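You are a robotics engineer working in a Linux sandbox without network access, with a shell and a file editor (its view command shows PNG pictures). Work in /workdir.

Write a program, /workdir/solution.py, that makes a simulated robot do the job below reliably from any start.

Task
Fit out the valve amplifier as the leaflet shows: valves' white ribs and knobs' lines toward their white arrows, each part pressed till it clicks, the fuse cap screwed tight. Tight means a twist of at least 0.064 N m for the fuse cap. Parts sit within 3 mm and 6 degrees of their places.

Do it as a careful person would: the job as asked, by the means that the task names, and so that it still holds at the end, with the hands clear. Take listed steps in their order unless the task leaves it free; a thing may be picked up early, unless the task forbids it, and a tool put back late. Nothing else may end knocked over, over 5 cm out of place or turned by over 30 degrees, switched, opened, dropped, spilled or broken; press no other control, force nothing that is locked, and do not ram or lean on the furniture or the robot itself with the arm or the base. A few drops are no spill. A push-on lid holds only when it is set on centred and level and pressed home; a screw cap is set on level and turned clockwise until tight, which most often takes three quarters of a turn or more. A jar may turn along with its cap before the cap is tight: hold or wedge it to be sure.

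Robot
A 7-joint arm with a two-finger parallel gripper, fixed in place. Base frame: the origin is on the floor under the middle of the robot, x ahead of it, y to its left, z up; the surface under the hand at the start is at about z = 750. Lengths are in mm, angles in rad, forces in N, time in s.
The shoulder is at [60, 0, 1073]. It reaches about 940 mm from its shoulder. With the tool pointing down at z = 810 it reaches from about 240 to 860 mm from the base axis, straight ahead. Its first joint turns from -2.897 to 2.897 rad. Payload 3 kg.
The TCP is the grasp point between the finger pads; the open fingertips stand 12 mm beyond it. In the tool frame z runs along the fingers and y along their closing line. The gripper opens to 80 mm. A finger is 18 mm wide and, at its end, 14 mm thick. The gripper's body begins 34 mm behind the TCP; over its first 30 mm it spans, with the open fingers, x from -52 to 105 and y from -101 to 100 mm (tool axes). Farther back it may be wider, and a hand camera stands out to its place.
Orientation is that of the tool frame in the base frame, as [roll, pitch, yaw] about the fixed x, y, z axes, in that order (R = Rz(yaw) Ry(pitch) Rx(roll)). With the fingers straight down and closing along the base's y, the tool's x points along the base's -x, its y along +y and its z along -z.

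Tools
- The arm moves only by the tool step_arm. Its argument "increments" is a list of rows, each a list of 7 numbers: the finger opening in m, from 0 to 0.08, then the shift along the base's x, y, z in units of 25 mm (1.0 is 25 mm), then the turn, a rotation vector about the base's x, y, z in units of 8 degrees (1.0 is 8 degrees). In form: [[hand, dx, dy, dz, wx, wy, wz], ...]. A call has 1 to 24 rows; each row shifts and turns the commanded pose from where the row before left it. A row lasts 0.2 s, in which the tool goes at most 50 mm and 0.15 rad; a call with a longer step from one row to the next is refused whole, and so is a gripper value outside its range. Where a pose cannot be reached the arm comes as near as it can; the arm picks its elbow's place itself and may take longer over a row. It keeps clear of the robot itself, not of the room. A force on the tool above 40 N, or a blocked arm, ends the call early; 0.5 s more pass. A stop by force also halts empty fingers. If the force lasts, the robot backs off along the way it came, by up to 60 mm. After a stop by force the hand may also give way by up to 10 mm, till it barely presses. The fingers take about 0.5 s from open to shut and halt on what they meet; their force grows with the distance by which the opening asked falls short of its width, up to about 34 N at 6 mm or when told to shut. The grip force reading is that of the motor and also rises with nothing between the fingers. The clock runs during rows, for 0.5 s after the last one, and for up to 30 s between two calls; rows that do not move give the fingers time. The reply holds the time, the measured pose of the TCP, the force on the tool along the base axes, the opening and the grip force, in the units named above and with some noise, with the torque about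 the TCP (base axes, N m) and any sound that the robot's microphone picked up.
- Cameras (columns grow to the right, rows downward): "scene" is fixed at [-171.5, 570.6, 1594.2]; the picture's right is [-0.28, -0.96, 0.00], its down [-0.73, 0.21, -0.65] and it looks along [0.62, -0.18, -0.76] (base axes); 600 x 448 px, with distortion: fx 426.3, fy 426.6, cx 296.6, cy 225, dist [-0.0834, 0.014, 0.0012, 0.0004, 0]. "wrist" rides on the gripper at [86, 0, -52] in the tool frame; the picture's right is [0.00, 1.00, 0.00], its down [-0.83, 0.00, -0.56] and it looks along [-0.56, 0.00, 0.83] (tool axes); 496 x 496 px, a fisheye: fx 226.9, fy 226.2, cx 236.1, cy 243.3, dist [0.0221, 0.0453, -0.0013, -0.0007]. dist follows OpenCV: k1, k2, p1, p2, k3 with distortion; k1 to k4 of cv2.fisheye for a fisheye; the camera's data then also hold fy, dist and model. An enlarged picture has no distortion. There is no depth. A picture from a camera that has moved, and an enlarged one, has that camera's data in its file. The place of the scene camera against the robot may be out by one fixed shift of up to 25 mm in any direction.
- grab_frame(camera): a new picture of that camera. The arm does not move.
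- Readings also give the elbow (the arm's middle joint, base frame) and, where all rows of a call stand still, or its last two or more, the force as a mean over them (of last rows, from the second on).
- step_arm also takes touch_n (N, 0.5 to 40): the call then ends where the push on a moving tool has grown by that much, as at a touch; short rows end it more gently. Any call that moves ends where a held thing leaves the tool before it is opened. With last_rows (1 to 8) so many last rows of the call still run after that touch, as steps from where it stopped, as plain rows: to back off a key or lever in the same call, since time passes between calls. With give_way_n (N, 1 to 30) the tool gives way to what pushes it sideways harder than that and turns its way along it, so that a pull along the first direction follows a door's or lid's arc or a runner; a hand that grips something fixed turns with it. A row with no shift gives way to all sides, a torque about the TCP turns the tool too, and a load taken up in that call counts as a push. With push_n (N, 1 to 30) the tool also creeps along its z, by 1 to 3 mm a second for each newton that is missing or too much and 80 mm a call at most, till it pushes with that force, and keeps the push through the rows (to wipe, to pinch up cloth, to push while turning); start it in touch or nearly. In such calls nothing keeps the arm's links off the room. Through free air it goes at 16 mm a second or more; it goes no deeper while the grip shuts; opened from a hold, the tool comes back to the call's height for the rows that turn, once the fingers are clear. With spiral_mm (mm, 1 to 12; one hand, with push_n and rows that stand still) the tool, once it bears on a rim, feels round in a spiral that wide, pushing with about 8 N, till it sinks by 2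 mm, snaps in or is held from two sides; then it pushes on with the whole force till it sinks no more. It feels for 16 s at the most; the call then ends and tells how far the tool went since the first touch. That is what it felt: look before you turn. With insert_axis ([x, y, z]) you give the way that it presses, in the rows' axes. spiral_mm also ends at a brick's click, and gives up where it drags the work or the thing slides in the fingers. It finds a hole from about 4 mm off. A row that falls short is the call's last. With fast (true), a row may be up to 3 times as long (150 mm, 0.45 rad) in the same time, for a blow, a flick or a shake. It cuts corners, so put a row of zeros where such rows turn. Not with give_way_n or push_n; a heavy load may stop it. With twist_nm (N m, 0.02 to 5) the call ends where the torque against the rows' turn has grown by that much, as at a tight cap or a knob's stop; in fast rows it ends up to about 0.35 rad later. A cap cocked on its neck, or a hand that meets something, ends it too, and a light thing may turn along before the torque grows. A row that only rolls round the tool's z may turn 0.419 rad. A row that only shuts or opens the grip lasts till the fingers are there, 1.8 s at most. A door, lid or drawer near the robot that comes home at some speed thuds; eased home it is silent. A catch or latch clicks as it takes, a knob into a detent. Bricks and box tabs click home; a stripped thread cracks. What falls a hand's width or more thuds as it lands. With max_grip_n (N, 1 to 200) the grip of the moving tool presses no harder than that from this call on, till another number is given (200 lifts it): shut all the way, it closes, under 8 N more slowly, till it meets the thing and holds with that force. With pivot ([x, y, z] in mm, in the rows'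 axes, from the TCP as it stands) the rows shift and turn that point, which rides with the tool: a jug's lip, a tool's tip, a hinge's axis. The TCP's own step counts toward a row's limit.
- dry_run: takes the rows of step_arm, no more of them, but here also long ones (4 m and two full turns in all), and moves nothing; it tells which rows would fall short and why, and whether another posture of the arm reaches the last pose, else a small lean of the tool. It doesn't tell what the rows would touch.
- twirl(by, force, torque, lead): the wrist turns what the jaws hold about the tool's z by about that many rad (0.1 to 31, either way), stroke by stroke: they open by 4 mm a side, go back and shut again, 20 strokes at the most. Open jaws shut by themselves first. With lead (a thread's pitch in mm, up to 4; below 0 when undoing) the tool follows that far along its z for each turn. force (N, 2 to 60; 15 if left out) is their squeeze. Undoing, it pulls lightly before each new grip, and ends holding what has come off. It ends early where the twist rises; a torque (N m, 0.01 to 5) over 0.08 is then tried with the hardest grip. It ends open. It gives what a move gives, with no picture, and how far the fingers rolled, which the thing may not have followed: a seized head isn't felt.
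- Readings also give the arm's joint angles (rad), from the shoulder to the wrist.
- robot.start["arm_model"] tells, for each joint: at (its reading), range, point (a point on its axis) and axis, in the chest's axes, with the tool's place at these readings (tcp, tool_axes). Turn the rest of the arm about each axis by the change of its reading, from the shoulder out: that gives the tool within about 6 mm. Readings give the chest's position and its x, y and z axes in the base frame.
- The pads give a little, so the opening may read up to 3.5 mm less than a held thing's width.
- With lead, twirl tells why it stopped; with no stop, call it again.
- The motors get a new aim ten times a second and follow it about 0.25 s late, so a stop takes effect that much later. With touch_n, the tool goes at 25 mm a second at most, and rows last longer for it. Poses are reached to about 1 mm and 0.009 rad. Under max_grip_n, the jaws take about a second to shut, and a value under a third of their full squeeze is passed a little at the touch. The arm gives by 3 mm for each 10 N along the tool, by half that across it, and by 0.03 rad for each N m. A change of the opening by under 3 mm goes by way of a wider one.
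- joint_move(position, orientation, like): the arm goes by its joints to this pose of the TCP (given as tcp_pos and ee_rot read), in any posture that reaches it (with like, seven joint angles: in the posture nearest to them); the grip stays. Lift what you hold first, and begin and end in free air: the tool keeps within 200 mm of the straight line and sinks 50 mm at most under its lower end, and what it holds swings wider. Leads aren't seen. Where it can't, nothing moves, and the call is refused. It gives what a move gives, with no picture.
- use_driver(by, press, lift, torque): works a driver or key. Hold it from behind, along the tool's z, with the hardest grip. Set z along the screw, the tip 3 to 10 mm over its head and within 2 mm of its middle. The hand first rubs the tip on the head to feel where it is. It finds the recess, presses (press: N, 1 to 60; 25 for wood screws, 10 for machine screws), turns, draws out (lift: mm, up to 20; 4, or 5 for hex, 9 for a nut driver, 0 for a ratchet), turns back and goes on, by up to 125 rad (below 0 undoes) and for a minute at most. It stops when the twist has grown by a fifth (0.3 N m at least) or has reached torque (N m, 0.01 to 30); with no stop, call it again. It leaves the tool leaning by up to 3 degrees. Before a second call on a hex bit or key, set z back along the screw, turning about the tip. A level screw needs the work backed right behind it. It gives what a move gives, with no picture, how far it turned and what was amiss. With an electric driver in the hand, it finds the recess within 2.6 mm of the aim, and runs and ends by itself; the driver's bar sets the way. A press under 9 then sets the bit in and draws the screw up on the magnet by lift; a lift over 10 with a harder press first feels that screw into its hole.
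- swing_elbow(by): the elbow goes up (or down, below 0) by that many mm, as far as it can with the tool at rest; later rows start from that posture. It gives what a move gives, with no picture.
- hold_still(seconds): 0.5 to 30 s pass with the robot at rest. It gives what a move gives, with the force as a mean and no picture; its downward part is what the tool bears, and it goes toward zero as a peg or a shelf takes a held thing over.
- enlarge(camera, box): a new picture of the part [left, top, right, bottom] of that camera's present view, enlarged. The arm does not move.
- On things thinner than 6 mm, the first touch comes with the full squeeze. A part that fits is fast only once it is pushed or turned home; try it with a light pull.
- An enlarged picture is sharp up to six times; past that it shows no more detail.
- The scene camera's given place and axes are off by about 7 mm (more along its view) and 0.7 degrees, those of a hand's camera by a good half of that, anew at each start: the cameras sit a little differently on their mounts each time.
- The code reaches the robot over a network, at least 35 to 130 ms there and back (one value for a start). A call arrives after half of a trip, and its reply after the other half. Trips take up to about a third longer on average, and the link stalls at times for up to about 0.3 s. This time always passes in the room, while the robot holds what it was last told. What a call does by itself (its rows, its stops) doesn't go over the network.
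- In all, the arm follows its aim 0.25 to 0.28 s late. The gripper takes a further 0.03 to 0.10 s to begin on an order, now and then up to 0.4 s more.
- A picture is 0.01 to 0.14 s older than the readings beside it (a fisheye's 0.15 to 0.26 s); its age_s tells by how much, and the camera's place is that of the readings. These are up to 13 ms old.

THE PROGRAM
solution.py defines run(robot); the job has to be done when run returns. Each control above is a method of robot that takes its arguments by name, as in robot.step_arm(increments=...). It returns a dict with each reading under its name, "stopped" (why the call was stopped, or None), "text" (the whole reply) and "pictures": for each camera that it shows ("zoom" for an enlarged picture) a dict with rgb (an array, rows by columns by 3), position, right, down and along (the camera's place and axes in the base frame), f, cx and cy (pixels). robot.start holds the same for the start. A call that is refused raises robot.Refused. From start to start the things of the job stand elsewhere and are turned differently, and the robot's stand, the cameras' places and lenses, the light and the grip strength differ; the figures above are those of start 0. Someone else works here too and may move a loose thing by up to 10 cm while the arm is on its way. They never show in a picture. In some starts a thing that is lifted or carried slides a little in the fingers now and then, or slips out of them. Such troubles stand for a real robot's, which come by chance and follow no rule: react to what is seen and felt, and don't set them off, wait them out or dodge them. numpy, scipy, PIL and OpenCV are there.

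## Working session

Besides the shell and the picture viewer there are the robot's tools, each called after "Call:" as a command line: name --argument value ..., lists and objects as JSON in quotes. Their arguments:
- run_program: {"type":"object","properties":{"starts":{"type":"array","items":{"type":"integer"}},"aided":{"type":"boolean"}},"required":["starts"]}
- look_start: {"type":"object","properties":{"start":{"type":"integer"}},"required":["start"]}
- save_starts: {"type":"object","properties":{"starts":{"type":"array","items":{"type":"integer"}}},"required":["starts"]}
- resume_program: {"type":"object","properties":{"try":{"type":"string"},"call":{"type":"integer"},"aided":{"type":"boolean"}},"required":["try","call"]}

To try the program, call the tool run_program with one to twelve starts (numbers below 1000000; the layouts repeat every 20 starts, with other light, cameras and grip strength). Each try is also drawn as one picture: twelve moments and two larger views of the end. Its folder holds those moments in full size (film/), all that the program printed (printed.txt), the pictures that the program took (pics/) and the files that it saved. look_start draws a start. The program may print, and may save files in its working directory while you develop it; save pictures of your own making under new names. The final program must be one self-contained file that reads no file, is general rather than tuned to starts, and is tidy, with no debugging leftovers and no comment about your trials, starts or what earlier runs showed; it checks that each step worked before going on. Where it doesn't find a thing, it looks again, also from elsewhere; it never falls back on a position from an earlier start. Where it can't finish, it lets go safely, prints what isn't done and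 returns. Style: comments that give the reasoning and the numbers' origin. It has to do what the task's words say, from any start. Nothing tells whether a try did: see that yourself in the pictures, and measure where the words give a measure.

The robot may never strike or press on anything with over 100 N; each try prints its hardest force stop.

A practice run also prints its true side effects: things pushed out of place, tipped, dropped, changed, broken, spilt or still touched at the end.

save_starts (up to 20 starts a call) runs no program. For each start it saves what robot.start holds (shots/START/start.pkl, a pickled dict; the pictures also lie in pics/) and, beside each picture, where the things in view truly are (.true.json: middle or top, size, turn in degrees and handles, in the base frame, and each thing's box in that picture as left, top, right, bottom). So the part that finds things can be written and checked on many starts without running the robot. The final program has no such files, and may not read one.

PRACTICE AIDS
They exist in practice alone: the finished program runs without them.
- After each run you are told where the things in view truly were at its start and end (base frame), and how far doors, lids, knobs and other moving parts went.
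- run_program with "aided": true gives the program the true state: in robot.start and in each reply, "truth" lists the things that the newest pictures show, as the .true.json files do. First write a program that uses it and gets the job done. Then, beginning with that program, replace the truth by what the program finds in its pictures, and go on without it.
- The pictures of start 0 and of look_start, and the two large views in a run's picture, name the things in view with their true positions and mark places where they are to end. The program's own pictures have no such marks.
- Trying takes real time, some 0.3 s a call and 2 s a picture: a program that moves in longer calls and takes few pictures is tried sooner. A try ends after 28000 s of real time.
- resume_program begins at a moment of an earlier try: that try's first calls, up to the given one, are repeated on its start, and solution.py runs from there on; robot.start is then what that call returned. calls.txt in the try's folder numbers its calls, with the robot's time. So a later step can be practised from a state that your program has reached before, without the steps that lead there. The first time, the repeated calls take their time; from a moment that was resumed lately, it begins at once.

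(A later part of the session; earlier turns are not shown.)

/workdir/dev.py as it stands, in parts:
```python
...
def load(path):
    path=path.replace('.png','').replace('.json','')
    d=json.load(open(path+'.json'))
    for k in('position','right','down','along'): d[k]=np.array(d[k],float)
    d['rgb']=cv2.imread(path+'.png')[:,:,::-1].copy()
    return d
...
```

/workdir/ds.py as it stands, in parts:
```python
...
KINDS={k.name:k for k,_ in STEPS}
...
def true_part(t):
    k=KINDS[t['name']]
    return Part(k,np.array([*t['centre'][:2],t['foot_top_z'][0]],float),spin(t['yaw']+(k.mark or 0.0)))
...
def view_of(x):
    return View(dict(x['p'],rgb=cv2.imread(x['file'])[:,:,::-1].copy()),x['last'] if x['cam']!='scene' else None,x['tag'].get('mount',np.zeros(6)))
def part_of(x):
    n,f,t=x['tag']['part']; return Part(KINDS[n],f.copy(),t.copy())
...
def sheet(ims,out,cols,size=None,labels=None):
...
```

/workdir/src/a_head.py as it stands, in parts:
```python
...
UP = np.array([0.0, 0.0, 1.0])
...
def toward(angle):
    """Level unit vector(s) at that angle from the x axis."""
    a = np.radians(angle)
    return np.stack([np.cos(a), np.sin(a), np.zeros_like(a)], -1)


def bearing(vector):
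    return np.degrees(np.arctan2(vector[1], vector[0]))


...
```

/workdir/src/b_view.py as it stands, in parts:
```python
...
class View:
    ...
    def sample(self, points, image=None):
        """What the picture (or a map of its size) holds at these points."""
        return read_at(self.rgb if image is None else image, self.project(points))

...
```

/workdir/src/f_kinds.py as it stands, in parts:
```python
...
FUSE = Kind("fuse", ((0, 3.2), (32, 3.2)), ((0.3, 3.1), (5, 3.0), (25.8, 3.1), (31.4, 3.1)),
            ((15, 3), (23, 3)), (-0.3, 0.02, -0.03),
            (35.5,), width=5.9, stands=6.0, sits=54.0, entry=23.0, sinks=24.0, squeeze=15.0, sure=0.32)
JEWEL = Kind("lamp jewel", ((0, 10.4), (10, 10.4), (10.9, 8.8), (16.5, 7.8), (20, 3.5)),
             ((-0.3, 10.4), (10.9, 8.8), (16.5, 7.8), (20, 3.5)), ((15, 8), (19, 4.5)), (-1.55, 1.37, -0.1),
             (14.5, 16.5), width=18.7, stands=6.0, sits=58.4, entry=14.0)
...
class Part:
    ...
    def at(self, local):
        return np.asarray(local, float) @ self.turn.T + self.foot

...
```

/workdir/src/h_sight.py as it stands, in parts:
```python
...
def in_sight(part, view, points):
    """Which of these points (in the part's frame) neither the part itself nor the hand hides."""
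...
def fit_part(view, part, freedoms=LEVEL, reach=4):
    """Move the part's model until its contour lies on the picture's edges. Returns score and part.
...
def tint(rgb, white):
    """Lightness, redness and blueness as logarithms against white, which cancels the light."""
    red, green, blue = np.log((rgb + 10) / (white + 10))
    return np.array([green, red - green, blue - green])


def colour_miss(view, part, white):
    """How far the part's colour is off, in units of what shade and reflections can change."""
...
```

```bash
cd /workdir && cat src/j_job.py src/z_dev.py src/zz_watch.py
```

```text
# ---------------------------------------------------------------- the job

ATTEMPTS = 6    # at each part


class Job(Bench):
    """Takes the parts one by one, fits them and checks each."""

    def __init__(self, robot):
        super().__init__(robot)
        self.taken = None     # the last part picked up, as it stood

    def seat(self, kind, place):
        """Where the foot of a part of this kind belongs, and its turn (None: any)."""
        return self.chassis.world([*place[:2], kind.sits]), None if kind.mark is None else self.chassis.yaw + kind.mark

    # ---- taking a part

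    def plan(self, part, place):
        """Cost and pose of the best grasp that leaves room for the hand at the seat too."""
        foot, yaw = self.seat(part.kind, place)
        points = self.obstacles(without=part)
        # The camera should face a valve's rib, and look along a knob's line.
        heading = self.heading if yaw is None else bearing(part.turn[:, 0]) - part.kind.mark + 90
        return best_grasp(part, points, heading, lambda held: best_placing(held, foot, yaw, points, self.heading)[0])

    def locate(self, kind, place, turn):
        """The loose part of this kind that is best to get at, freshly seen."""
        if not self.loose:
            self.survey(FIRST_LOOKS)
        for _ in range(8):
            self.survey(MORE_LOOKS, until=kind)
            parts = [part for part in self.loose if part.kind is kind]
            if not parts:
                break
            part = self.confirm(min(parts, key=lambda part: self.plan(part, place)[0]), turn)
            if part:
                return part
        raise Trouble(f"no {kind.name} is to be seen")

    def hover(self, part, place):
        """Bring the open fingers 16 mm over the part. Returns the grasp."""
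        arm, kind = self.arm, part.kind
        _, grasp = self.plan(part, place)
        if grasp is None:
            self.loose = []     # a stale note may be what is in the way
            raise Trouble(f"the hand has no room to take the {kind.name}")
        over = np.r_[grasp[:2], part.top[2] + 28, grasp[3:]]
        arm.jaws = kind.width + SPARE
        if np.abs(over - arm.aim).max() > 13:
            self.travel(over)
        return grasp

    def pick(self, part, place):
        arm, kind = self.arm, part.kind
        self.hover(part, place)
        view = arm.zoom(part.box(8))
        rate, seen = match(view, part, self.white, reach=3)
        if rate < 0.2:     # from here a part rates 0.25 to 0.6, and its empty place near 0
            raise Trouble(f"the {kind.name} is no longer where it was")
        seen = with_mark(view, seen)
        if seen is None:
            raise Trouble(f"the mark of the {kind.name} does not show")
        grasp = self.hover(seen, place)
        arm.unstick()
        self.go(np.r_[grasp[:2], seen.top[2] + 20, grasp[3:]], grasp, step=10, rest=1, touch_n=5)
        arm.grip(0, kind.squeeze)
        if abs(arm.opening - kind.width) > 3.5:
            closed = arm.opening
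            arm.grip(kind.width + SPARE)
            raise Trouble(f"the fingers closed to {closed:.0f} mm on the {kind.name}")
        self.loose = [other for other in self.loose if not other.overlaps(seen)]
        if kind is FUSE and not self.stands:
            self.stands.append(seen.at(round_points(FUSE_STAND)))
        self.taken, self.held = seen, seen.in_tool(arm.pose)
        self.held.foot[1] = 0.0     # the fingers centre it
        self.go(shifted(arm.aim, 25 * UP), step=9, rest=2)

    # ---- fitting it

    def look_in_hand(self):
        """Follow the held part if it has slid in the fingers."""
        pose = self.arm.pose
        part = self.held.in_room(pose)
        self.held = as_held(self.arm.zoom(part.box(10)), part, axes(pose)).in_tool(pose)

    def home(self, place):
        """The pose in which the held part is home."""
        kind = self.held.kind
        _, pose = best_placing(self.held, *self.seat(kind, place), self.obstacles(), self.heading)
        if pose is None:
            self.put_back()
            raise Trouble(f"the hand has no room to fit the {kind.name}")
        return pose

    def insert(self, place):
        """Bring the held part to its seat and into it, short of the click. Returns its home pose."""
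        arm, kind = self.arm, self.held.kind
        self.travel(shifted(self.home(place), (kind.entry + 16) * UP))
        self.follow_chassis(place)
        self.look_in_hand()
        goal = self.home(place)
        above = shifted(goal, (kind.entry + 2.5) * UP)
        arm.unstick()
        self.go(above, step=10, rest=1, touch_n=8)
        arm.trim(above, self.held.foot)
        arm.sounds = ""
        # Parts click within the last 3 mm. A touch stop draws the tool back, which would undo that.
        last = np.inf
        while arm.move(shifted(goal, 3.5 * UP), step=4, rest=1, touch_n=5):
            if arm.pose[2] > last - 1:     # stopped twice at one height: it stands on a rim
                arm.follow([], rest=2, push_n=9, spiral_mm=4, insert_axis=[0, 0, -1])
                goal[:2] = arm.pose[:2]
                break
            last = arm.pose[2]
        self.check_hold()
        gap = arm.pose[2] - goal[2]
        if gap > min(kind.entry - 4, 12) and not arm.clicked:
            raise Trouble(f"the {kind.name} stops {gap:.0f} mm above its seat")
        goal[2] += max(gap - 5.5, 0)      # it may have slid down in the fingers
        return goal

    def push(self, goal, force):
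        """Push the held part down to goal and on with about that force."""
        arm = self.arm
        self.go(np.r_[arm.aim[:2], goal[2] - arm.GIVE * force, arm.aim[3:]], step=4, rest=3)
        missing = force - arm.force[2]
        if missing > 0.35 * force:
            self.go(shifted(arm.aim, -arm.GIVE * missing * UP), step=4, rest=3)

    def press(self, goal):
        """Press the held part home; the clicks come at about 10 N."""
        for force in (15, 24):
            self.push(goal, force)
            if self.arm.clicked:
                return
        raise Trouble(f"the {self.held.kind.name} does not click")

    def screw(self, goal):
        """Screw the held cap tight, in strokes as long as the hand has room for."""
        arm = self.arm
        self.push(goal, 4)
        middle, first = np.r_[self.chassis.world([*HOLDER, 0])[:2], arm.pose[2] - 1], arm.aim[3]
        headings, points = first + np.arange(-150, 151, 5.0), self.obstacles()
        runs, _ = ndimage.label([heading == first or rating(np.r_[middle - 3 * UP, heading, 0, 0], points,
                                                            CAP.width + SPARE) < 15 for heading in headings])
        room = headings[runs == runs[headings == first]]
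        low, high = room[0], min(room[-1], room[0] + 150)
        turned, stops = 0.0, 0
        for _ in range(40):
            start = arm.pose[3]
            # A light push starts the thread. 0.16 N m is 2.5 times the twist asked for and stands
            # clear of the 0.05 that side forces add to the reading.
            stopped = arm.move(np.r_[arm.aim[:3], low, arm.aim[4:]], step=10, turn=20, rest=2, twist_nm=0.16,
                               **({"push_n": 4} if turned < 120 else {}))
            self.check_hold()
            turned += start - arm.pose[3]
            stops = stops + 1 if stopped else 0
            if stops == 3 and turned > 270:
                return
            if stops == 3:
                self.go(np.r_[arm.aim[:3], high, arm.aim[4:]], turn=20, rest=1)
                raise Trouble(f"the fuse cap jams after {turned:.0f} degrees")
            if arm.pose[3] < low + 30:
                back = np.r_[middle - min(turned / 360, 3.0) * UP, high, 0, 0]    # 3 turns of 1 mm
                arm.grip(CAP.width + SPARE)
                self.go(np.r_[back[:3], arm.aim[3:]], back, turn=20, rest=1)
                arm.trim(back, within=1.0)
                arm.grip(0, 28)
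        raise Trouble("the fuse cap does not get tight")

    def let_go(self):
        """Open the fingers and rise until their tips are 12 mm over the part."""
        arm, part = self.arm, self.held.in_room(self.arm.pose)
        if arm.force[2] > 5:
            # Ease off first, or the hand would spring down; 3 N stay, so as never to pull.
            arm.move(shifted(arm.aim, arm.GIVE * (arm.force[2] - 3) * UP), step=5, rest=2)
        arm.grip(part.kind.width + SPARE)
        self.held = None
        self.go(np.r_[arm.aim[:2], max(part.top[2] + 24, arm.aim[2] + 15), arm.aim[3:]], step=20, rest=2)

    def put_back(self):
        """Stand the held part where it was taken from."""
        pose = self.held.pose_to_put(self.taken.foot, self.taken.turn)
        self.travel(shifted(pose, 22 * UP))
        self.arm.trim(shifted(pose, 22 * UP), self.held.foot)
        self.arm.move(pose, step=4, rest=1, touch_n=4)
        self.let_go()

    # ---- checking, and trying again

    def on_seat(self, kind, place):
        """The part that is seen on this seat, from where the hand is or else from elsewhere, or None."""
        foot, yaw = self.seat(kind, place)
        part = Part(kind, foot, spin(yaw or 0.0), kind.sinks)
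        for turn in (None, 0, 35, -35):
            if turn is None or self.look_from(part.middle, 200, turn, 40):
                seen = as_seated(self.arm.zoom(part.box(14)), part)
                if seen:
                    return seen
        return None

    def check_seat(self, kind, place):
        foot, yaw = self.seat(kind, place)
        part = self.on_seat(kind, place)
        if part is None:
            raise Trouble(f"the {kind.name} is not to be seen on its seat")
        # The picture tells the height to about 2 mm; the last bit is told by the click or the twist.
        # The cap sinks by 3.7 mm as it is screwed on.
        rise = part.foot[2] - foot[2] + (3.7 if kind is CAP else 0.0)
        if rise > 4.0:
            raise Trouble(f"the {kind.name} stands {rise:.0f} mm too high")
        if yaw is not None and abs(wrap(bearing(part.turn[:, 0]) - yaw)) > 5.5:
            raise Trouble(f"the {kind.name} does not point at its arrow")

    def attempt(self, kind, place, number):
        """One attempt at a step; it takes up whatever state the one before has left."""
        arm = self.arm
        if self.held:
            self.go(shifted(arm.aim, 20 * UP), step=5, rest=1)    # gently out of the seat
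            if number % 2 == 0:     # a new grasp may mend what a new look did not
                self.put_back()
        if not self.held:
            if number:
                self.go(shifted(arm.aim, 20 * UP), rest=1)
            astray = self.taken and self.on_seat(kind, place)
            self.pick(astray or self.locate(kind, place, (0, 0, 35, -35)[number % 4]), place)
        goal = self.insert(place)
        if kind is CAP:
            self.screw(goal)
        elif kind is not FUSE:    # it has no catch: it drops the last 3 mm, and the cap holds it
            self.press(goal)
        self.let_go()
        self.check_seat(kind, place)

    def fit(self, kind, place):
        self.taken = None
        for number in range(ATTEMPTS):
            try:
                self.attempt(kind, place, number)
            except Trouble as trouble:
                print(f"{kind.name}, attempt {number + 1}: {trouble}")
            else:
                self.fitted.append(Part(kind, np.r_[place[:2], kind.sits], spin(kind.mark or 0.0)))
                return
        raise Trouble(f"the {kind.name} could not be fitted")

    def work(self):
        self.find_bearings()
        for kind, place in STEPS:
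            self.fit(kind, place)

    def withdraw(self):
        """Leave the work with an empty hand, well above it."""
        if self.held:
            self.put_back()
        aim = self.arm.aim
        self.go(np.r_[aim[:2], max(aim[2], TABLE_Z + 260), aim[3:]], rest=1)


def run(robot):
    job = Job(robot)
    for work in (job.work, job.withdraw):
        try:
            work()
        except (Trouble, robot.Refused) as trouble:
            print(f"Stopped: {trouble}")
    left = [kind.name for kind, _ in STEPS[len(job.fitted):]]
    print("Not fitted: " + ", ".join(left) if left else "All parts are fitted, and the fuse cap is tight.")


# ================================================================ DEV ONLY
import pickle, time, sys
np.set_printoptions(precision=2, suppress=True, linewidth=220)
LOG = open('x.txt', 'w')
def log(*a): print(*a, file=LOG, flush=True)
class Spy:
    SKIP = ('t','tcp_pos','ee_rot','contact_force','mean force','wrist_torque','opening','gripper_force','joint angles','elbow','chest position','chest axes',"joints allow a turn about the tool's z of")
    def __init__(s, robot):
        s.robot = robot; s.start = robot.start; s.Refused = robot.Refused; s.calls = []; s.truth = robot.start.get('truth', []); s.t0 = time.time(); s.tag = {}
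        pickle.dump(robot.start, open('start.pkl', 'wb'))
    def __getattr__(s, name):
        def call(**kw):
            f = sys._getframe(1); chain = []
            while f and len(chain) < 6:
                if f.f_code.co_name not in ('follow', 'run', '<module>', '<listcomp>'): chain.append(f.f_code.co_name)
                if f.f_code.co_name == 'run': break
                f = f.f_back
            r = getattr(s.robot, name)(**kw)
            if 'truth' in r and r['pictures']: s.truth = r['truth']
            keep = {k: v for k, v in r.items() if k != 'pictures'}
            keep['pictures'] = {c: {k: v for k, v in p.items() if k != 'rgb'} for c, p in r.get('pictures', {}).items()}
            s.calls.append((name, kw, keep, chain, dict(s.tag)))
            extra = [l[:90] for l in r['text'].split('\n') if l.split(':')[0] not in s.SKIP] if name in ('step_arm', 'hold_still') else ''
            if 'tcp_pos' in r:
                log(len(s.calls), f"{r['t']:.1f}", '<'.join(chain[:3]), len(kw.get('increments', [])) or name[:4], np.round(measured_pose(r), 1), 'F', np.round(r.get('mean force', r['contact_force']), 1), 'o', r['opening'], extra or '')
            return r
        return call
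    def save(s):
        pickle.dump(s.calls, open('calls.pkl', 'wb')); log('real', time.time() - s.t0)
import traceback
_Job, _run = Job, run
def nearest(spy, part):
    T = [t for t in spy.truth if t['name'] == part.kind.name]
    t = min(T, key=lambda t: np.linalg.norm(t['centre'] - part.middle), default=None)
    if t is None: return ''
    e = part.middle - t['centre']
    return f"err {e} tilt {t['tilt']} yaw {wrap(bearing(part.turn[:, 0]) - t['yaw'] - part.kind.mark) if part.kind.mark else 0:.1f}" + (' !!OFF' if np.abs(e).max() > 2.6 or t['tilt'] > 2 else '')
class Job(_Job):
    def tag(self, what, part=None, **more):
        self.arm.robot.tag = dict(what=what, mount=self.arm.mount, chassis=(self.chassis.origin, self.chassis.yaw), leaflet=(self.leaflet.origin, self.leaflet.yaw), white=self.white, part=part and (part.kind.name, part.foot.copy(), part.turn.copy()), **more)
    def calibrate(self):
        ok = super().calibrate(); log('CAL', ok, self.chassis, self.arm.mount[:3], np.degrees(self.arm.mount[3:]), self.leaflet, self.white); return ok
    def note_parts(self, spot, half):
        self.tag('note', spot=spot, half=half); t = time.time(); seen = super().note_parts(spot, half)
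        log('NOTE', half, len(seen), 'loose', len(self.loose), f'{time.time() - t:.1f}s')
        for p in seen:
            n = nearest(self.arm.robot, p)
            if '!!' in n or half > 120: log('    ', p.kind.name, self.chassis.local(p.foot), n)
        return seen
    def plan(self, part, place):
        t = time.time(); r = super().plan(part, place); log('PLAN', part.kind.name, round(r[0], 1), r[1], nearest(self.arm.robot, part), f'{time.time() - t:.1f}s'); self.tag('pre', part); return r
    def look_in_hand(self):
        old = self.held; self.tag('hand', old.in_room(self.arm.pose)); super().look_in_hand()
        e = self.held.foot - old.foot
        log('HAND', nearest(self.arm.robot, old.in_room(self.arm.pose)), f'!!SLID {e}' if np.abs(e).max() > 0.1 else '')
    def follow_chassis(self, place):
        old = self.chassis; self.tag('seat'); super().follow_chassis(place)
        if self.chassis is not old: log('!!CHASSIS', old, self.chassis)
    def on_seat(self, kind, place):
        foot, yaw = self.seat(kind, place); self.tag('done', Part(kind, foot, spin(yaw or 0.0))); p = super().on_seat(kind, place)
        log('SEAT', kind.name, p and (round(p.foot[2] - foot[2], 1), round(wrap(bearing(p.turn[:, 0]) - (yaw or 0)), 1), nearest(self.arm.robot, p)), repr(self.arm.sounds)); return p
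    def attempt(self, kind, place, number):
        log('STEP', kind.name, place[:2], number)
        try: super().attempt(kind, place, number)
        except Trouble as e:
            log('!!TROUBLE', e); self.tag('trouble'); self.arm.picture(); self.arm.picture('scene')
            log('!!truth', [(t['centre'], t['tilt']) for t in self.arm.robot.truth if t['name'] == kind.name]); raise
def run(robot):
    spy = Spy(robot)
    try: _run(spy)
    except Exception: log('!!CRASH', traceback.format_exc()); print(traceback.format_exc()[-600:])
    finally: spy.save()
```

```bash
cd /workdir && cat ds.py lib.py && ls runs && ls runs/024* | head -30 && grep -H '!!TROUBLE' runs/02[34]*/*/x.txt
```

```text
from lib import *
KINDS={k.name:k for k,_ in STEPS}
RUNS=sorted(glob.glob('/workdir/runs/02[0-2]_start*'))
def true_part(t):
    k=KINDS[t['name']]
    return Part(k,np.array([*t['centre'][:2],t['foot_top_z'][0]],float),spin(t['yaw']+(k.mark or 0.0)))
def index(d):
    """pictures of a run without pixels"""
    st=pickle.load(open(d+'/start.pkl','rb')); calls=pickle.load(open(d+'/calls.pkl','rb'))
    files=[f for f in sorted(glob.glob(d+'/pics/*.png'),key=lambda f:int(os.path.basename(f).split('_')[0])) if not os.path.basename(f).startswith('000_')]
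    out=[]; last=st; k=0; truth=[]
    for n,(name,kw,r,chain,tag) in enumerate(calls,1):
        if 'tcp_pos' in r: last={a:r[a] for a in ('tcp_pos','ee_rot','opening')}
        for cam,p in r['pictures'].items():
            if cam=='wrist' or 'white' in tag: truth=r.get('truth',[])
            if k<len(files): out.append(dict(run=os.path.basename(d),n=n,p=p,last=last,truth=truth,tag=tag,what=tag.get('what'),file=files[k],cam=cam,chain=chain))
            k+=1
    return out
def all_pics(runs=None):
    if runs: return [x for d in runs for x in index(d)]
    if not os.path.exists('/workdir/idx.pkl'): pickle.dump([x for d in RUNS for x in index(d)],open('/workdir/idx.pkl','wb'))
    return pickle.load(open('/workdir/idx.pkl','rb'))
def view_of(x):
    return View(dict(x['p'],rgb=cv2.imread(x['file'])[:,:,::-1].copy()),x['last'] if x['cam']!='scene' else None,x['tag'].get('mount',np.zeros(6)))
def part_of(x):
    n,f,t=x['tag']['part']; return Part(KINDS[n],f.copy(),t.copy())
def chassis_of(x): return Frame(*x['tag']['chassis'])
def sheet(ims,out,cols,size=None,labels=None):
    ims=[np.clip(i,0,255).astype(np.uint8) for i in ims]
    if size: ims=[cv2.resize(i,(size,size*i.shape[0]//i.shape[1]),interpolation=cv2.INTER_AREA) for i in ims]
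    h=max(i.shape[0] for i in ims); w=max(i.shape[1] for i in ims); rows=-(-len(ims)//cols)
    M=np.zeros((rows*h,cols*w,3),np.uint8)
    for k,i in enumerate(ims):
        i=np.ascontiguousarray(i if i.ndim==3 else np.dstack([i]*3))
        if labels: cv2.putText(i,str(labels[k]),(3,12),0,0.42,(0,255,0),1)
        M[k//cols*h:k//cols*h+i.shape[0],k%cols*w:k%cols*w+i.shape[1]]=i
    cv2.imwrite(out,M[:,:,::-1])
import glob, pickle, json, sys, time
exec(''.join(open(f).read() for f in sorted(glob.glob('/workdir/src/[a-y]_*.py'))))
np.set_printoptions(precision=2,suppress=True,linewidth=200)
def start_truth(s):
    T={}
    for c in('scene','wrist'):
        for t in json.load(open(f'/workdir/shots/{s}/pics/000_{c}.true.json'))['things']:
            T[(t['name'],tuple(t['centre']))]=t
    return list(T.values())
import os
def load_run(d):
    """start reading, list of (call no, View, truth, tag, chain)"""
    st=pickle.load(open(d+'/start.pkl','rb')); calls=pickle.load(open(d+'/calls.pkl','rb'))
    files=[f for f in sorted(glob.glob(d+'/pics/*.png'),key=lambda f:int(os.path.basename(f).split('_')[0])) if not os.path.basename(f).startswith('000_')]
    out=[]; last=st; k=0
    for n,(name,kw,r,chain,tag) in enumerate(calls,1):
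        if 'tcp_pos' in r: last=r
        for cam,p in r['pictures'].items():
            p=dict(p,rgb=cv2.imread(files[k])[:,:,::-1].copy()); k+=1
            out.append(dict(n=n,view=View(p,last if cam!='scene' else None),truth=r.get('truth',[]),tag=tag,chain=chain,file=files[k-1],cam=cam))
    return st,out
002_start1
003_start1
004_start1
005_start1
005_start4
006_start1
007_start6
008_start1
009_start1
010_start1
011_start1
012_start1
013_start1
014_start1
015_start1
016_start1
018_start27
019_start27
020_start27
021_start40
021_start52
021_start55
021_start56
022_start60
022_start61
022_start62
022_start63
022_start64
022_start65
022_start66
022_start68
022_start69
022_start70
022_start71
022_start75
023_start80
023_start87
023_start95
024_start101
024_start102
024_start103
024_start104
024_start105
024_start106
024_start108
024_start109
024_start110
024_start111
024_start112
024_start113
runs/024_start101:
calls.pkl
calls.txt
film
film.png
pics
printed.txt
solution.py
start.pkl
x.txt

runs/024_start102:
calls.pkl
calls.txt
film
film.png
pics
printed.txt
solution.py
start.pkl
x.txt

runs/024_start103:
calls.pkl
calls.txt
film
film.png
pics
printed.txt
solution.pygrep: runs/02[34]*/*/x.txt: No such file or directory
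```

```bash
cd /workdir && cat y1.py s2.py s3.py n1.py
```

```text
from ds import *
import dataclasses
if not os.path.exists('idx2.pkl'): pickle.dump(all_pics(sorted(glob.glob('runs/02[34]*'))),open('idx2.pkl','wb'))
P2=[x for x in pickle.load(open('idx2.pkl','rb')) if not x['run'].endswith('111')]
def sel(what,test):
    for x in P2:
        if x['what']==what and x['cam']=='zoom' and x['tag']['part'] and test(x['tag']['part'][0]):
            p=part_of(x); T=[t for t in x['truth'] if t['name']==p.kind.name and np.linalg.norm(t['centre']-p.middle)<4.5]
            if T: yield x,view_of(x),p,T[0]
def err(q,t): return np.nan if q is None else wrap(bearing(q.turn[:,0])-t['yaw']-q.kind.mark)
def show(n,e):
    e=np.array(e); ok=np.isfinite(e); print(f'  {n:22s} n {len(e)} none {(~ok).sum()} mean {e[ok].mean():.2f} sd {e[ok].std():.2f}',np.sort(np.abs(e[ok]))[-6:],flush=True)
if __name__=='__main__':
    R=[]
    for x,v,p,t in sel('hand',lambda n:n=='pointer knob'):
        A=axes(v.pose); z=np.zeros(3); q=fit_part(v,p,np.array([np.r_[A[:,0],z],np.r_[A[:,1],z]]),2)[1]
        R.append([err(p,t),err(with_mark(v,p),t),err(with_mark(v,q),t)])
    print('knob in hand'); [show(n,e) for n,e in zip(('prior','read','fit+read'),np.transpose(R))]
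    for what in('pre','hand','done'):
        R=[]
        for x,v,p,t in sel(what,lambda n:n.endswith(' valve')):
            side=unit(np.cross(p.middle-v.centre,UP))
            q=fit_part(v,p,reach=3)[1] if what!='done' else fit_part(v, p.moved(5 * UP), np.array([[*UP, 0, 0, 0], [*side / 5, 0, 0, 0]]), 10)[1]
            base=Part(dataclasses.replace(p.kind,rims=p.kind.rims[:2]),q.foot,q.turn)
            b=fit_part(v,base,np.array([[*side,0,0,0]]),2)[1]; b2=fit_part(v,base,LEVEL,2)[1]
            R.append([err(p,t),err(with_mark(v,q),t),err(with_mark(v,b),t),err(with_mark(v,b2),t),np.linalg.norm(b.foot-q.foot)])
        print('valve',what); [show(n,e) for n,e in zip(('prior','fit+read','base side','base xy','shift'),np.transpose(R))]
from m1 import *
rng=np.random.default_rng(0)
def along(v,p,dz):
    ray=p.middle-v.centre; return p.moved(ray*dz/ray[2])
for name in KINDS:
    R=[];F=[];t0=time.time()
    for x in [x for x in P if x['what']=='pre' and x['tag']['part'][0]==name][::1 if name!='pointer knob' else 3][:18]:
        v=view_of(x); p=placed(x); w=white[x['run']]
        T=[t for t in x['truth'] if t['name']==name and np.linalg.norm(t['centre']-p.middle)<3.5]
        if not T and p.kind is not CAP: print('   moved',name,match(v,p,w,3)[0],fit_part(v,p,reach=3)[0]); continue
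        r,q=match(v,p,w,3); s=p.kind.stands
        R.append([r,*[r-match(v,along(v,q,dz),w,3)[0] for dz in(-s,s)]])
        for k in range(4):
            o=p.moved(toward(rng.uniform(0,360))*rng.uniform(6,25)); r,q=match(v,o,w,3)
            F.append(r if np.linalg.norm(q.foot-p.foot)>2.5 else 0)
    R=np.array(R)
    print(f'{name:16s}',len(R),'min',R.min(0),'mean',R.mean(0),'false',np.sort(F)[-4:],flush=True)
from m1 import *
rng=np.random.default_rng(0)
for name in sys.argv[1:]:
    name=[k for k in KINDS if k.startswith(name) and (name!='fuse' or k=='fuse')][0]
    R=[];F=[]
    for x in [x for x in P if x['what']=='done' and x['tag']['part'][0]==name]:
        v=view_of(x); p=part_of(x); p.sunk=p.kind.sinks
        side=unit(np.cross(p.middle-v.centre,UP)); fr=np.array([[*UP,0,0,0],[*side/5,0,0,0]])
        sc,q=fit_part(v,p.moved(5*UP),fr,10); m=with_mark(v,q)
        R.append([sc,q.foot[2]-p.foot[2],np.nan if m is None else wrap(bearing(m.turn[:,0])-bearing(p.turn[:,0]))])
    # empty seat: the 'seat' pictures of this step hold the part above; use done pictures of the step before at this seat
    prev=None
    for x in [x for x in P if x['what']=='done']:
        if x['tag']['part'][0]==name and prev and prev['run']==x['run']:
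            v=view_of(prev); p=part_of(x); p.sunk=p.kind.sinks
            if v.shows(p.box(0)).all():
                side=unit(np.cross(p.middle-v.centre,UP)); F.append(fit_part(v,p.moved(5*UP),np.array([[*UP,0,0,0],[*side/5,0,0,0]]),10)[0])
        prev=x
    R=np.array(R); print(f'{name:16s}',len(R),'score',np.percentile(R[:,0],[0,10,50]),'rise',np.percentile(R[:,1],[0,10,50,90,100]),'mark',np.isnan(R[:,2]).sum(),np.sort(np.abs(R[:,2]))[-3:],'empty',np.sort(F)[-3:],flush=True)
    H=[]
    for x in [x for x in P if x['what']=='hand' and x['tag']['part'][0]==name][::2][:24]:
        v=view_of(x); p=placed(x); A=axes(v.pose); e=lambda q:((q.foot-p.foot)@A)[[0,2]]
        H.append([*e(as_held(v,p,A)),*e(as_held(v,p.moved(-A[:,2]*rng.uniform(3,9)),A))])
    H=np.array(H); print('   hand: false',(np.abs(H[:,:2]).max(1)>0).sum(),'of',len(H),H[np.abs(H[:,:2]).max(1)>0,:2].tolist() and H[np.abs(H[:,:2]).max(1)>0,:2].round(1).tolist(),'slid err',np.sort(np.abs(H[:,2:]).max(1))[[len(H)//2,-3,-2,-1]],flush=True)
from ds import *
P=all_pics(sorted(glob.glob('runs/023*')))
def fixed_of(x):
    ch=chassis_of(x); return np.vstack([ch.world(chassis_points()),Frame(*x['tag']['leaflet']).world(leaflet_points())])
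for run in sorted({x['run'] for x in P}):
    xs=[x for x in P if x['run']==run and x['what']=='note']
    for x in xs[:1]+xs[3:5]:
        v=view_of(x); T=[true_part(t) for t in x['truth'] if t['name']=='fuse' and t['centre'][2]<790]
        if not T: continue
        p=T[0]; p.sunk=11.6; w=x['tag']['white']; ch=chassis_of(x)
        pk=rim_peaks(v,FUSE,np.r_[x['tag']['spot'][:2],ch.origin[2]+6],x['tag']['half']); d=np.linalg.norm(pk-p.foot,axis=1)
        print(run,x['n'],'true',match(v,p,w)[0],fit_part(v,p,reach=2)[0],colour_miss(v,p,w),'peak',d.argmin(),len(d),pk[d.argmin()]-p.foot,[round(match(v,Part(FUSE,f,sunk=11.6),w)[0],2) for f in pk[d<9]])
```

```bash
cd /workdir && for d in runs/023_* runs/024_*; do grep -a -H '!!TROUBLE\|!!truth' $d/x.txt | cut -c1-220; done; ls -la runs/024_start112; grep -a -n 'STEP\|!!\|PLAN\|NOTE' runs/024_start112/x.txt | head -70 | cut -c1-200
```

```text
runs/024_start102/x.txt:!!TROUBLE the fuse cap is no longer where it was
runs/024_start102/x.txt:!!truth [([296.0, 483.0, 767.0], 0)]
runs/024_start106/x.txt:!!TROUBLE the lamp jewel is no longer where it was
runs/024_start106/x.txt:!!truth [([252.0, 509.0, 766.0], 0)]
runs/024_start109/x.txt:!!TROUBLE the fuse cap is no longer where it was
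runs/024_start109/x.txt:!!truth [([258.0, 522.0, 767.0], 0)]
runs/024_start112/x.txt:!!TROUBLE the hand has no room to take the fuse
runs/024_start112/x.txt:!!truth [([334.0, 440.0, 772.0], 0)]
runs/024_start112/x.txt:!!TROUBLE the lamp jewel is no longer where it was
runs/024_start112/x.txt:!!truth [([252.0, 521.0, 766.0], 0)]
runs/024_start112/x.txt:!!TROUBLE the lamp jewel is no longer where it was
runs/024_start112/x.txt:!!truth [([252.0, 521.0, 766.0], 0)]
runs/024_start112/x.txt:!!TROUBLE the valve shield has left the fingers
runs/024_start112/x.txt:!!truth [([697.0, 164.0, 809.0], 0), ([788.0, 88.0, 809.0], 0)]
runs/024_start112/x.txt:!!TROUBLE the output valve does not point at its arrow
runs/024_start112/x.txt:!!truth [([548.0, 360.0, 851.0], 0), ([499.0, 401.0, 851.0], 0)]
runs/024_start113/x.txt:!!TROUBLE the lamp jewel is no longer where it was
runs/024_start113/x.txt:!!truth [([256.0, 500.0, 766.0], 0)]
total 4816
drwxr-xr-x  4 agent agent    4096 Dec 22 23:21 .
drwxr-xr-x 52 agent agent    4096 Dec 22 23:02 ..
-rw-r--r--  1 agent agent 1597789 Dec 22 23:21 calls.pkl
-rw-r--r--  1 agent agent    8843 Jan  1  1970 calls.txt
drwxr-xr-x  2 agent agent    4096 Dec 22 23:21 film
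-rw-r--r--  1 agent agent 1603943 Jan  1  1970 film.png
drwxr-xr-x  2 agent agent   12288 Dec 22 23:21 pics
-rw-r--r--  1 agent agent     365 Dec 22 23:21 printed.txt
-rw-r--r--  1 agent agent   75618 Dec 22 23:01 solution.py
-rw-r--r--  1 agent agent 1549408 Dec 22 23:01 start.pkl
-rw-r--r--  1 agent agent   49124 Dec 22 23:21 x.txt
8:STEP fuse (-136.0, -61.0) 0
10:NOTE 150 6 loose 6 13.1s
18:NOTE 150 9 loose 15 7.9s
29:NOTE 150 11 loose 19 11.3s
34:     output valve [ 357.  -120.2    6. ] err [-81.92 -95.51   0.34] tilt 0 yaw -35.1 !!OFF
38:     fuse [294.03  19.74   6.  ] err [ 455.01 -250.89    0.34] tilt 0 yaw 0.0 !!OFF
39:     fuse [280.13  23.21   6.  ] err [ 446.61 -239.28    0.34] tilt 0 yaw 0.0 !!OFF
40:     fuse [286.88 -71.34   6.  ] err [ 390.89 -315.97    0.34] tilt 0 yaw 0.0 !!OFF
41:PLAN fuse 91.4 [789.01 189.11 791.84 -46.09   8.   -15.  ] err [ 455.01 -250.89    0.34] tilt 0 yaw 0.0 !!OFF 7.3s
42:PLAN fuse inf None err [ 446.61 -239.28    0.34] tilt 0 yaw 0.0 !!OFF 15.9s
43:PLAN fuse inf None err [ 390.89 -315.97    0.34] tilt 0 yaw 0.0 !!OFF 8.1s
45:NOTE 110 6 loose 21 8.2s
46:     fuse [299.58  13.12   6.  ] err [ 455.   -259.53    0.34] tilt 0 yaw 0.0 !!OFF
47:     fuse [282.77  17.12   6.  ] err [ 444.72 -245.65    0.34] tilt 0 yaw 0.0 !!OFF
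48:PLAN fuse inf None err [ 446.61 -239.28    0.34] tilt 0 yaw 0.0 !!OFF 12.0s
49:PLAN fuse inf None err [ 390.89 -315.97    0.34] tilt 0 yaw 0.0 !!OFF 9.7s
50:PLAN fuse inf None err [ 455.   -259.53    0.34] tilt 0 yaw 0.0 !!OFF 6.7s
51:PLAN fuse inf None err [ 444.72 -245.65    0.34] tilt 0 yaw 0.0 !!OFF 10.1s
53:NOTE 110 5 loose 21 5.3s
54:     fuse [305.01  11.86   6.  ] err [ 458.35 -263.99    0.34] tilt 0 yaw 0.0 !!OFF
55:PLAN fuse inf None err [ 390.89 -315.97    0.34] tilt 0 yaw 0.0 !!OFF 5.7s
56:PLAN fuse inf None err [ 455.   -259.53    0.34] tilt 0 yaw 0.0 !!OFF 5.1s
57:PLAN fuse inf None err [ 444.72 -245.65    0.34] tilt 0 yaw 0.0 !!OFF 5.2s
58:PLAN fuse inf None err [ 458.35 -263.99    0.34] tilt 0 yaw 0.0 !!OFF 5.0s
60:NOTE 110 6 loose 20 3.5s
62:NOTE 110 6 loose 20 3.3s
64:NOTE 110 5 loose 20 3.8s
66:NOTE 110 4 loose 20 3.2s
67:PLAN fuse inf None err [ 455.   -259.53    0.34] tilt 0 yaw 0.0 !!OFF 4.6s
68:PLAN fuse inf None err [ 444.72 -245.65    0.34] tilt 0 yaw 0.0 !!OFF 4.7s
69:PLAN fuse inf None err [ 458.35 -263.99    0.34] tilt 0 yaw 0.0 !!OFF 4.6s
71:NOTE 110 6 loose 22 3.7s
72:     output valve [293.17 -53.66   6.  ] err [ 11.09 -85.5    0.34] tilt 0 yaw 19.9 !!OFF
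73:     fuse [296.96  15.56   6.  ] err [ 454.56 -255.98    0.34] tilt 0 yaw 0.0 !!OFF
74:     fuse [280.14  19.58   6.  ] err [ 444.29 -242.07    0.34] tilt 0 yaw 0.0 !!OFF
75:PLAN fuse inf None err [ 444.72 -245.65    0.34] tilt 0 yaw 0.0 !!OFF 5.7s
76:PLAN fuse inf None err [ 458.35 -263.99    0.34] tilt 0 yaw 0.0 !!OFF 5.2s
77:PLAN fuse inf None err [ 454.56 -255.98    0.34] tilt 0 yaw 0.0 !!OFF 4.4s
78:PLAN fuse inf None err [ 444.29 -242.07    0.34] tilt 0 yaw 0.0 !!OFF 5.3s
80:NOTE 110 5 loose 21 4.5s
81:     fuse [303.86  14.08   6.  ] err [ 458.89 -261.55    0.34] tilt 0 yaw 0.0 !!OFF
82:PLAN fuse inf None err [ 454.56 -255.98    0.34] tilt 0 yaw 0.0 !!OFF 5.3s
83:PLAN fuse inf None err [ 444.29 -242.07    0.34] tilt 0 yaw 0.0 !!OFF 5.2s
84:PLAN fuse inf None err [ 458.89 -261.55    0.34] tilt 0 yaw 0.0 !!OFF 4.4s
86:NOTE 110 6 loose 20 4.3s
87:     fuse [298.2  14.7   6. ] err [ 454.96 -257.44    0.34] tilt 0 yaw 0.0 !!OFF
88:     fuse [281.41  18.63   6.  ] err [ 444.65 -243.62    0.34] tilt 0 yaw 0.0 !!OFF
89:PLAN fuse inf None err [ 454.96 -257.44    0.34] tilt 0 yaw 0.0 !!OFF 5.2s
90:!!TROUBLE the hand has no room to take the fuse
91:!!truth [([334.0, 440.0, 772.0], 0)]
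92:STEP fuse (-136.0, -61.0) 1
95:NOTE 150 7 loose 7 4.7s
104:NOTE 150 9 loose 16 4.5s
115:NOTE 150 8 loose 17 3.0s
118:     output valve [ 357.4  -119.93    6.  ] err [-81.45 -95.56   0.34] tilt 0 yaw -35.1 !!OFF
124:PLAN fuse 1.0 [333.54 439.54 791.84  37.91   0.     0.  ] err [-0.46 -0.46  0.34] tilt 0 yaw 0.0 0.0s
126:NOTE 110 6 loose 17 3.1s
127:PLAN fuse 1.0 [333.27 438.78 791.84  37.91   0.     0.  ] err [-0.73 -1.22  0.34] tilt 0 yaw 0.0 0.0s
129:PLAN fuse 1.4 [334.61 439.77 791.84  31.91   0.     0.  ] err [ 0.61 -0.23  0.34] tilt 0 yaw 0.0 0.0s
143:STEP lamp jewel (-88.0, -61.0) 0
144:PLAN lamp jewel 1.0 [251.62 519.85 770.84  49.91   0.     0.  ]  0.1s
146:NOTE 110 5 loose 16 2.2s
147:PLAN lamp jewel 1.0 [252.74 520.34 770.84  49.91   0.     0.  ] err [ 0.74 -0.66  0.34] tilt 0 yaw 0.0 0.1s
149:!!TROUBLE the lamp jewel is no longer where it was
150:!!truth [([252.0, 521.0, 766.0], 0)]
151:STEP lamp jewel (-88.0, -61.0) 1
153:PLAN lamp jewel 1.0 [252.74 520.34 770.84  49.91   0.     0.  ] err [ 0.74 -0.66  0.34] tilt 0 yaw 0.0 0.1s
155:NOTE 110 5 loose 16 1.9s
156:PLAN lamp jewel 1.0 [252.73 520.59 770.84  49.91   0.     0.  ] err [ 0.73 -0.41  0.34] tilt 0 yaw 0.0 0.1s
158:!!TROUBLE the lamp jewel is no longer where it was
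```

```bash
cd /workdir && cat > j1.py <<'E'
from ds import *
P=pickle.load(open('idx2.pkl','rb'))
ims=[];lab=[]
for x in P:
    if x['what']=='pre' and x['cam']=='zoom' and x['tag']['part'][0]=='lamp jewel':
        v=view_of(x); p=part_of(x); w=x['tag']['white']
        T=[t for t in x['truth'] if t['name']=='lamp jewel']
        d=np.linalg.norm(T[0]['centre']-p.middle) if T else -1
        sc,q=fit_part(v,p,reach=3); cm=colour_miss(v,q,w)
        angles = bearing((v.centre - q.foot) @ q.turn) + np.linspace(-50, 50, 9)
        pts = np.vstack([r * toward(angles) + h * UP for h, r in np.linspace(*JEWEL.patch, 4)]); pts=pts[in_sight(q,v,pts)]
        print(x['run'],x['n'],f'd {d:.1f} score {sc:.2f} miss {cm:.2f}',q.foot-p.foot,tint(np.median(v.sample(q.at(pts)),0),w) if len(pts) else None,w)
        ims.append(v.rgb); lab.append(f"{x['run'][-3:]} {sc:.2f} {cm:.2f}")
sheet(ims,'pics/j1.png',6,220,lab)
E
python3 j1.py
```

```text
023_start80 40 d 1.3 score 0.46 miss 0.39 [-0.18  0.31  0.  ] [-1.35  1.24 -0.11] [153.59 149.88 132.78]
023_start87 40 d 0.6 score 0.46 miss 0.89 [0.21 0.26 0.  ] [-1.33  1.13 -0.26] [168.45 138.7  112.89]
023_start95 42 d 1.3 score 0.42 miss 0.19 [0.39 0.84 0.  ] [-1.65  1.32 -0.08] [137.66 121.94 101.69]
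024_start101 39 d 1.1 score 0.46 miss 0.32 [0.58 0.16 0.  ] [-1.7   1.49 -0.15] [193.57 173.85 143.02]
024_start102 38 d 0.4 score 0.46 miss 0.98 [ 0.42 -0.07  0.  ] [-1.76  1.65  0.07] [179.01 155.75 124.04]
024_start103 37 d 0.4 score 0.41 miss 0.92 [-0.27  0.39  0.  ] [-1.75  1.73 -0.12] [173.49 159.21 135.03]
024_start104 37 d 0.6 score 0.41 miss 0.85 [0.58 0.41 0.  ] [-1.84  1.53 -0.25] [158.48 153.78 135.69]
024_start105 37 d 0.5 score 0.43 miss 0.49 [ 0.29 -0.1   0.  ] [-1.56  1.18 -0.13] [185.68 167.46 142.07]
024_start106 37 d 29.8 score 0.02 miss 2.86 [ 2.95 -1.26  0.  ] [-0.95  0.24 -0.35] [190.69 170.52 151.25]
024_start106 46 d 0.5 score 0.44 miss 0.41 [0.09 0.4  0.  ] [-1.45  1.24 -0.17] [190.69 170.52 151.25]
024_start108 37 d 0.7 score 0.38 miss 0.36 [-0.13 -0.18  0.  ] [-1.45  1.23 -0.07] [193.   165.06 135.78]
024_start109 38 d 0.5 score 0.44 miss 0.67 [-0.33  0.    0.  ] [-1.79  1.63 -0.16] [182.22 166.28 144.14]
024_start110 40 d 1.2 score 0.38 miss 0.25 [0.34 0.05 0.  ] [-1.48  1.27 -0.12] [191.43 174.5  145.54]
024_start111 42 d 3.1 score 0.37 miss 0.91 [-0.79 -0.63  0.  ] [-1.92  1.73 -0.04] [175.98 155.55 130.28]
024_start112 67 d 1.0 score 0.48 miss 1.89 [-0.21  0.49  0.  ] [-1.58  1.36 -0.43] [222.21 180.1  142.96]
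024_start112 74 d 0.9 score 0.48 miss 1.91 [0.   0.07 0.  ] [-1.68  1.37 -0.43] [222.21 180.1  142.96]
024_start112 81 d 0.7 score 0.46 miss 1.05 [0.42 0.25 0.  ] [-1.68  1.35 -0.28] [222.21 180.1  142.96]
024_start113 37 d 30.7 score 0.02 miss 2.81 [ 1.13 -1.31  0.  ] [-0.88  0.26 -0.4 ] [170.14 155.53 137.89]
024_start113 46 d 1.0 score 0.38 miss 0.33 [-0.41 -0.23  0.  ] [-1.52  1.24 -0.14] [170.14 155.53 137.89]
```

View /workdir/pics/j1.png

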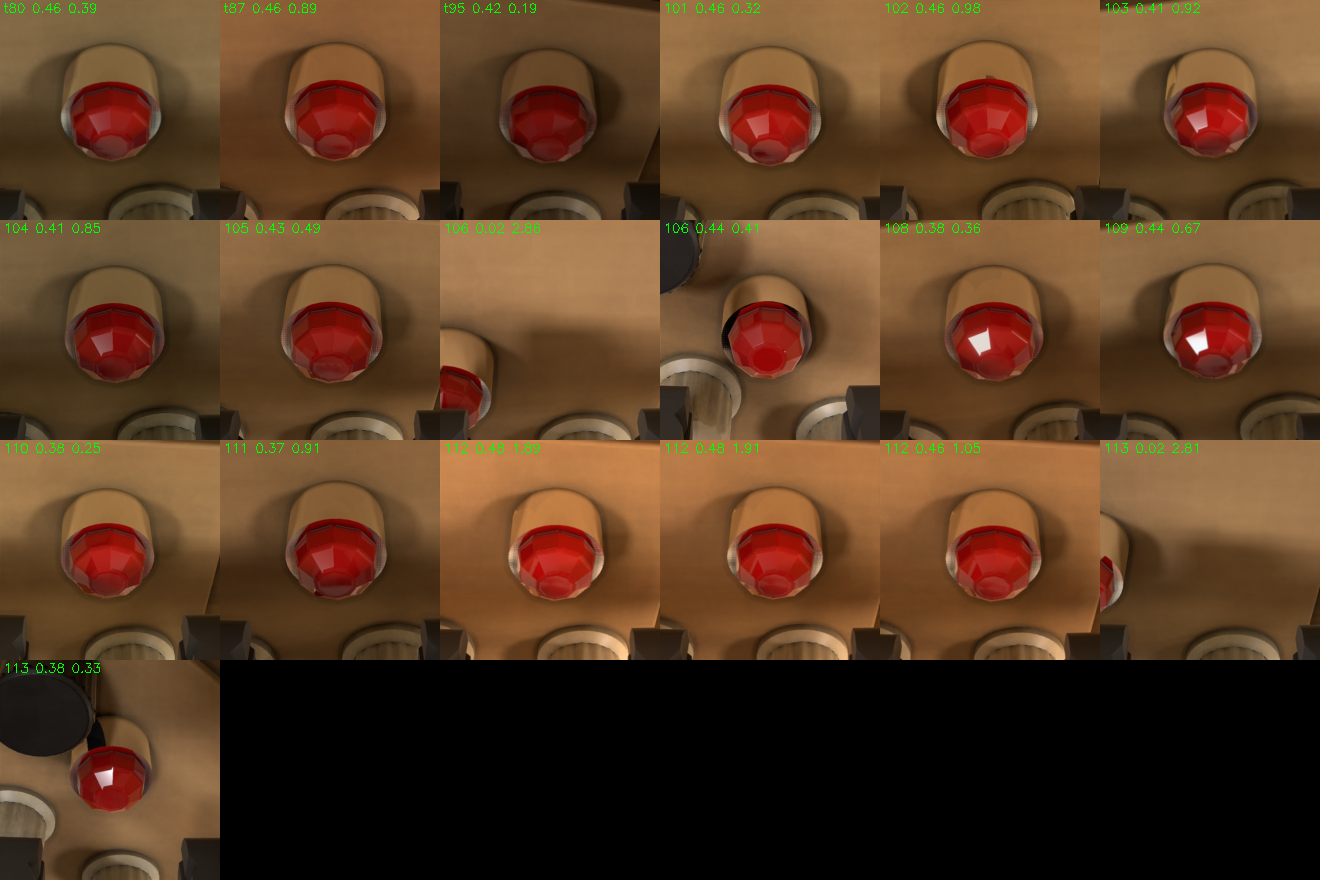

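```bash
cd /workdir && cat > j2.py <<'E'
from ds import *
P=pickle.load(open('idx2.pkl','rb'))
def tint_of(v,q,w):
    angles = bearing((v.centre - q.foot) @ q.turn) + np.linspace(-50, 50, 9)
    pts = np.vstack([r * toward(angles) + h * UP for h, r in np.linspace(*q.kind.patch, 4)]); pts=pts[in_sight(q,v,pts)]
    return tint(np.median(v.sample(q.at(pts)),0),w) if len(pts)>=12 else np.full(3,np.nan)
R={}
for x in P:
    if x['cam']!='zoom': continue
    if x['what']=='pre':
        p=part_of(x); T=[t for t in x['truth'] if t['name']==p.kind.name and np.linalg.norm(t['centre']-p.middle)<4.5]
        if not T: continue
        v=view_of(x); p.sunk=11.6 if p.kind is FUSE else -1
        sc,q=fit_part(v,p,reach=3); R.setdefault((p.kind.name,'pre'),[]).append([sc,colour_miss(v,q,x['tag']['white']),*tint_of(v,q,x['tag']['white'])])
    if x['what']=='note' and x['tag']['half']<120:
        v=None
        for t in x['truth']:
            if t['name'] in KINDS and np.linalg.norm(t['centre']-x['tag']['spot'])<5:
                v=view_of(x); p=true_part(t); p.sunk=11.6 if p.kind is FUSE else -1
                sc,q=fit_part(v,p,reach=2); R.setdefault((p.kind.name,'confirm'),[]).append([sc,colour_miss(v,q,x['tag']['white']),*tint_of(v,q,x['tag']['white'])])
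for k in sorted(R):
    a=np.array(R[k]); print(f'{k[0]:16s}{k[1]:8s}',len(a),'score',np.sort(a[:,0])[:2],round(np.median(a[:,0]),2),'miss',np.sort(a[:,1])[-2:],'tint',np.nanmin(a[:,2:],0),np.nanmedian(a[:,2:],0),np.nanmax(a[:,2:],0),KINDS[k[0]].colour)
E
time python3 j2.py
```

```text
capacitor       confirm  30 score [0.57 0.58] 0.61 miss [0.63 0.66] tint [-0.34  0.21 -1.3 ] [-0.26  0.23 -1.21] [-0.16  0.24 -1.11] (-0.3, 0.25, -1.45)
capacitor       pre      30 score [0.55 0.56] 0.59 miss [0.48 0.48] tint [-0.54  0.22 -1.4 ] [-0.3   0.24 -1.34] [-0.2   0.27 -1.2 ] (-0.3, 0.25, -1.45)
fuse            confirm  18 score [0.35 0.36] 0.67 miss [0.84 0.87] tint [-0.73 -0.01 -0.03] [-0.38  0.01 -0.01] [-0.16  0.02  0.02] (-0.3, 0.02, -0.03)
fuse            pre      15 score [0.49 0.49] 0.53 miss [0.36 0.37] tint [-0.39  0.02 -0.07] [-0.3   0.03 -0.05] [-0.11  0.05 -0.03] (-0.3, 0.02, -0.03)
fuse cap        confirm  5 score [0.61 0.68] 0.68 miss [0.23 0.32] tint [-1.65  0.15 -0.24] [-1.57  0.17 -0.22] [-1.52  0.17 -0.17] (-1.55, 0.14, -0.18)
fuse cap        pre      5 score [0.55 0.56] 0.56 miss [0.24 0.35] tint [-1.73  0.14 -0.22] [-1.62  0.15 -0.22] [-1.6   0.17 -0.2 ] (-1.55, 0.14, -0.18)
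lamp jewel      confirm  19 score [0.38 0.39] 0.43 miss [0.5  0.86] tint [-1.56  1.25 -0.25] [-1.47  1.33 -0.09] [-1.36  1.37 -0.01] (-1.55, 1.37, -0.1)
lamp jewel      pre      17 score [0.37 0.38] 0.44 miss [1.89 1.91] tint [-1.92  1.13 -0.43] [-1.65  1.35 -0.14] [-1.33  1.73  0.07] (-1.55, 1.37, -0.1)
output valve    confirm  31 score [0.3  0.31] 0.38 miss [0.69 0.73] tint [-1.48  0.29 -0.57] [-1.09  0.35 -0.42] [-0.91  0.45 -0.38] (-1.12, 0.36, -0.42)
output valve    pre      31 score [0.36 0.36] 0.4 miss [0.7  0.85] tint [-1.47  0.32 -0.52] [-1.17  0.37 -0.46] [-0.98  0.44 -0.2 ] (-1.12, 0.36, -0.42)
pointer knob    confirm  60 score [0.5 0.5] 0.53 miss [0.42 0.55] tint [ 0.02 -0.01 -0.05] [ 0.12  0.01 -0.04] [ 0.28  0.01 -0.03] (0.0, 0.01, -0.05)
pointer knob    pre      60 score [0.35 0.38] 0.43 miss [0.77 0.86] tint [-0.43  0.01 -0.12] [-0.15  0.02 -0.08] [ 0.06  0.06 -0.04] (0.0, 0.01, -0.05)
preamp valve    confirm  30 score [0.39 0.4 ] 0.45 miss [0.56 0.59] tint [-1.53  0.1  -0.25] [-1.32  0.15 -0.2 ] [-1.18  0.18 -0.14] (-1.48, 0.14, -0.19)
preamp valve    pre      30 score [0.39 0.39] 0.43 miss [0.71 0.75] tint [-1.85  0.12 -0.33] [-1.48  0.15 -0.21] [-1.22  0.21 -0.16] (-1.48, 0.14, -0.19)
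rectifier valve confirm  15 score [0.32 0.34] 0.37 miss [0.31 0.6 ] tint [-1.43  0.6  -0.27] [-1.3   0.76 -0.23] [-1.19  0.8  -0.19] (-1.35, 0.76, -0.24)
rectifier valve pre      15 score [0.33 0.33] 0.37 miss [0.33 0.38] tint [-1.54  0.68 -0.31] [-1.39  0.76 -0.26] [-1.19  0.85 -0.21] (-1.35, 0.76, -0.24)
valve shield    confirm  31 score [0.39 0.41] 0.51 miss [0.23 0.24] tint [-0.74  0.05  0.05] [-0.58  0.06  0.06] [-0.53  0.07  0.07] (-0.65, 0.07, 0.06)
valve shield    pre      31 score [0.45 0.45] 0.52 miss [0.31 0.42] tint [-0.86  0.05  0.05] [-0.69  0.07  0.07] [-0.57  0.09  0.08] (-0.65, 0.07, 0.06)
real	0m44.171s
user	0m40.789s
sys	0m2.798s
```

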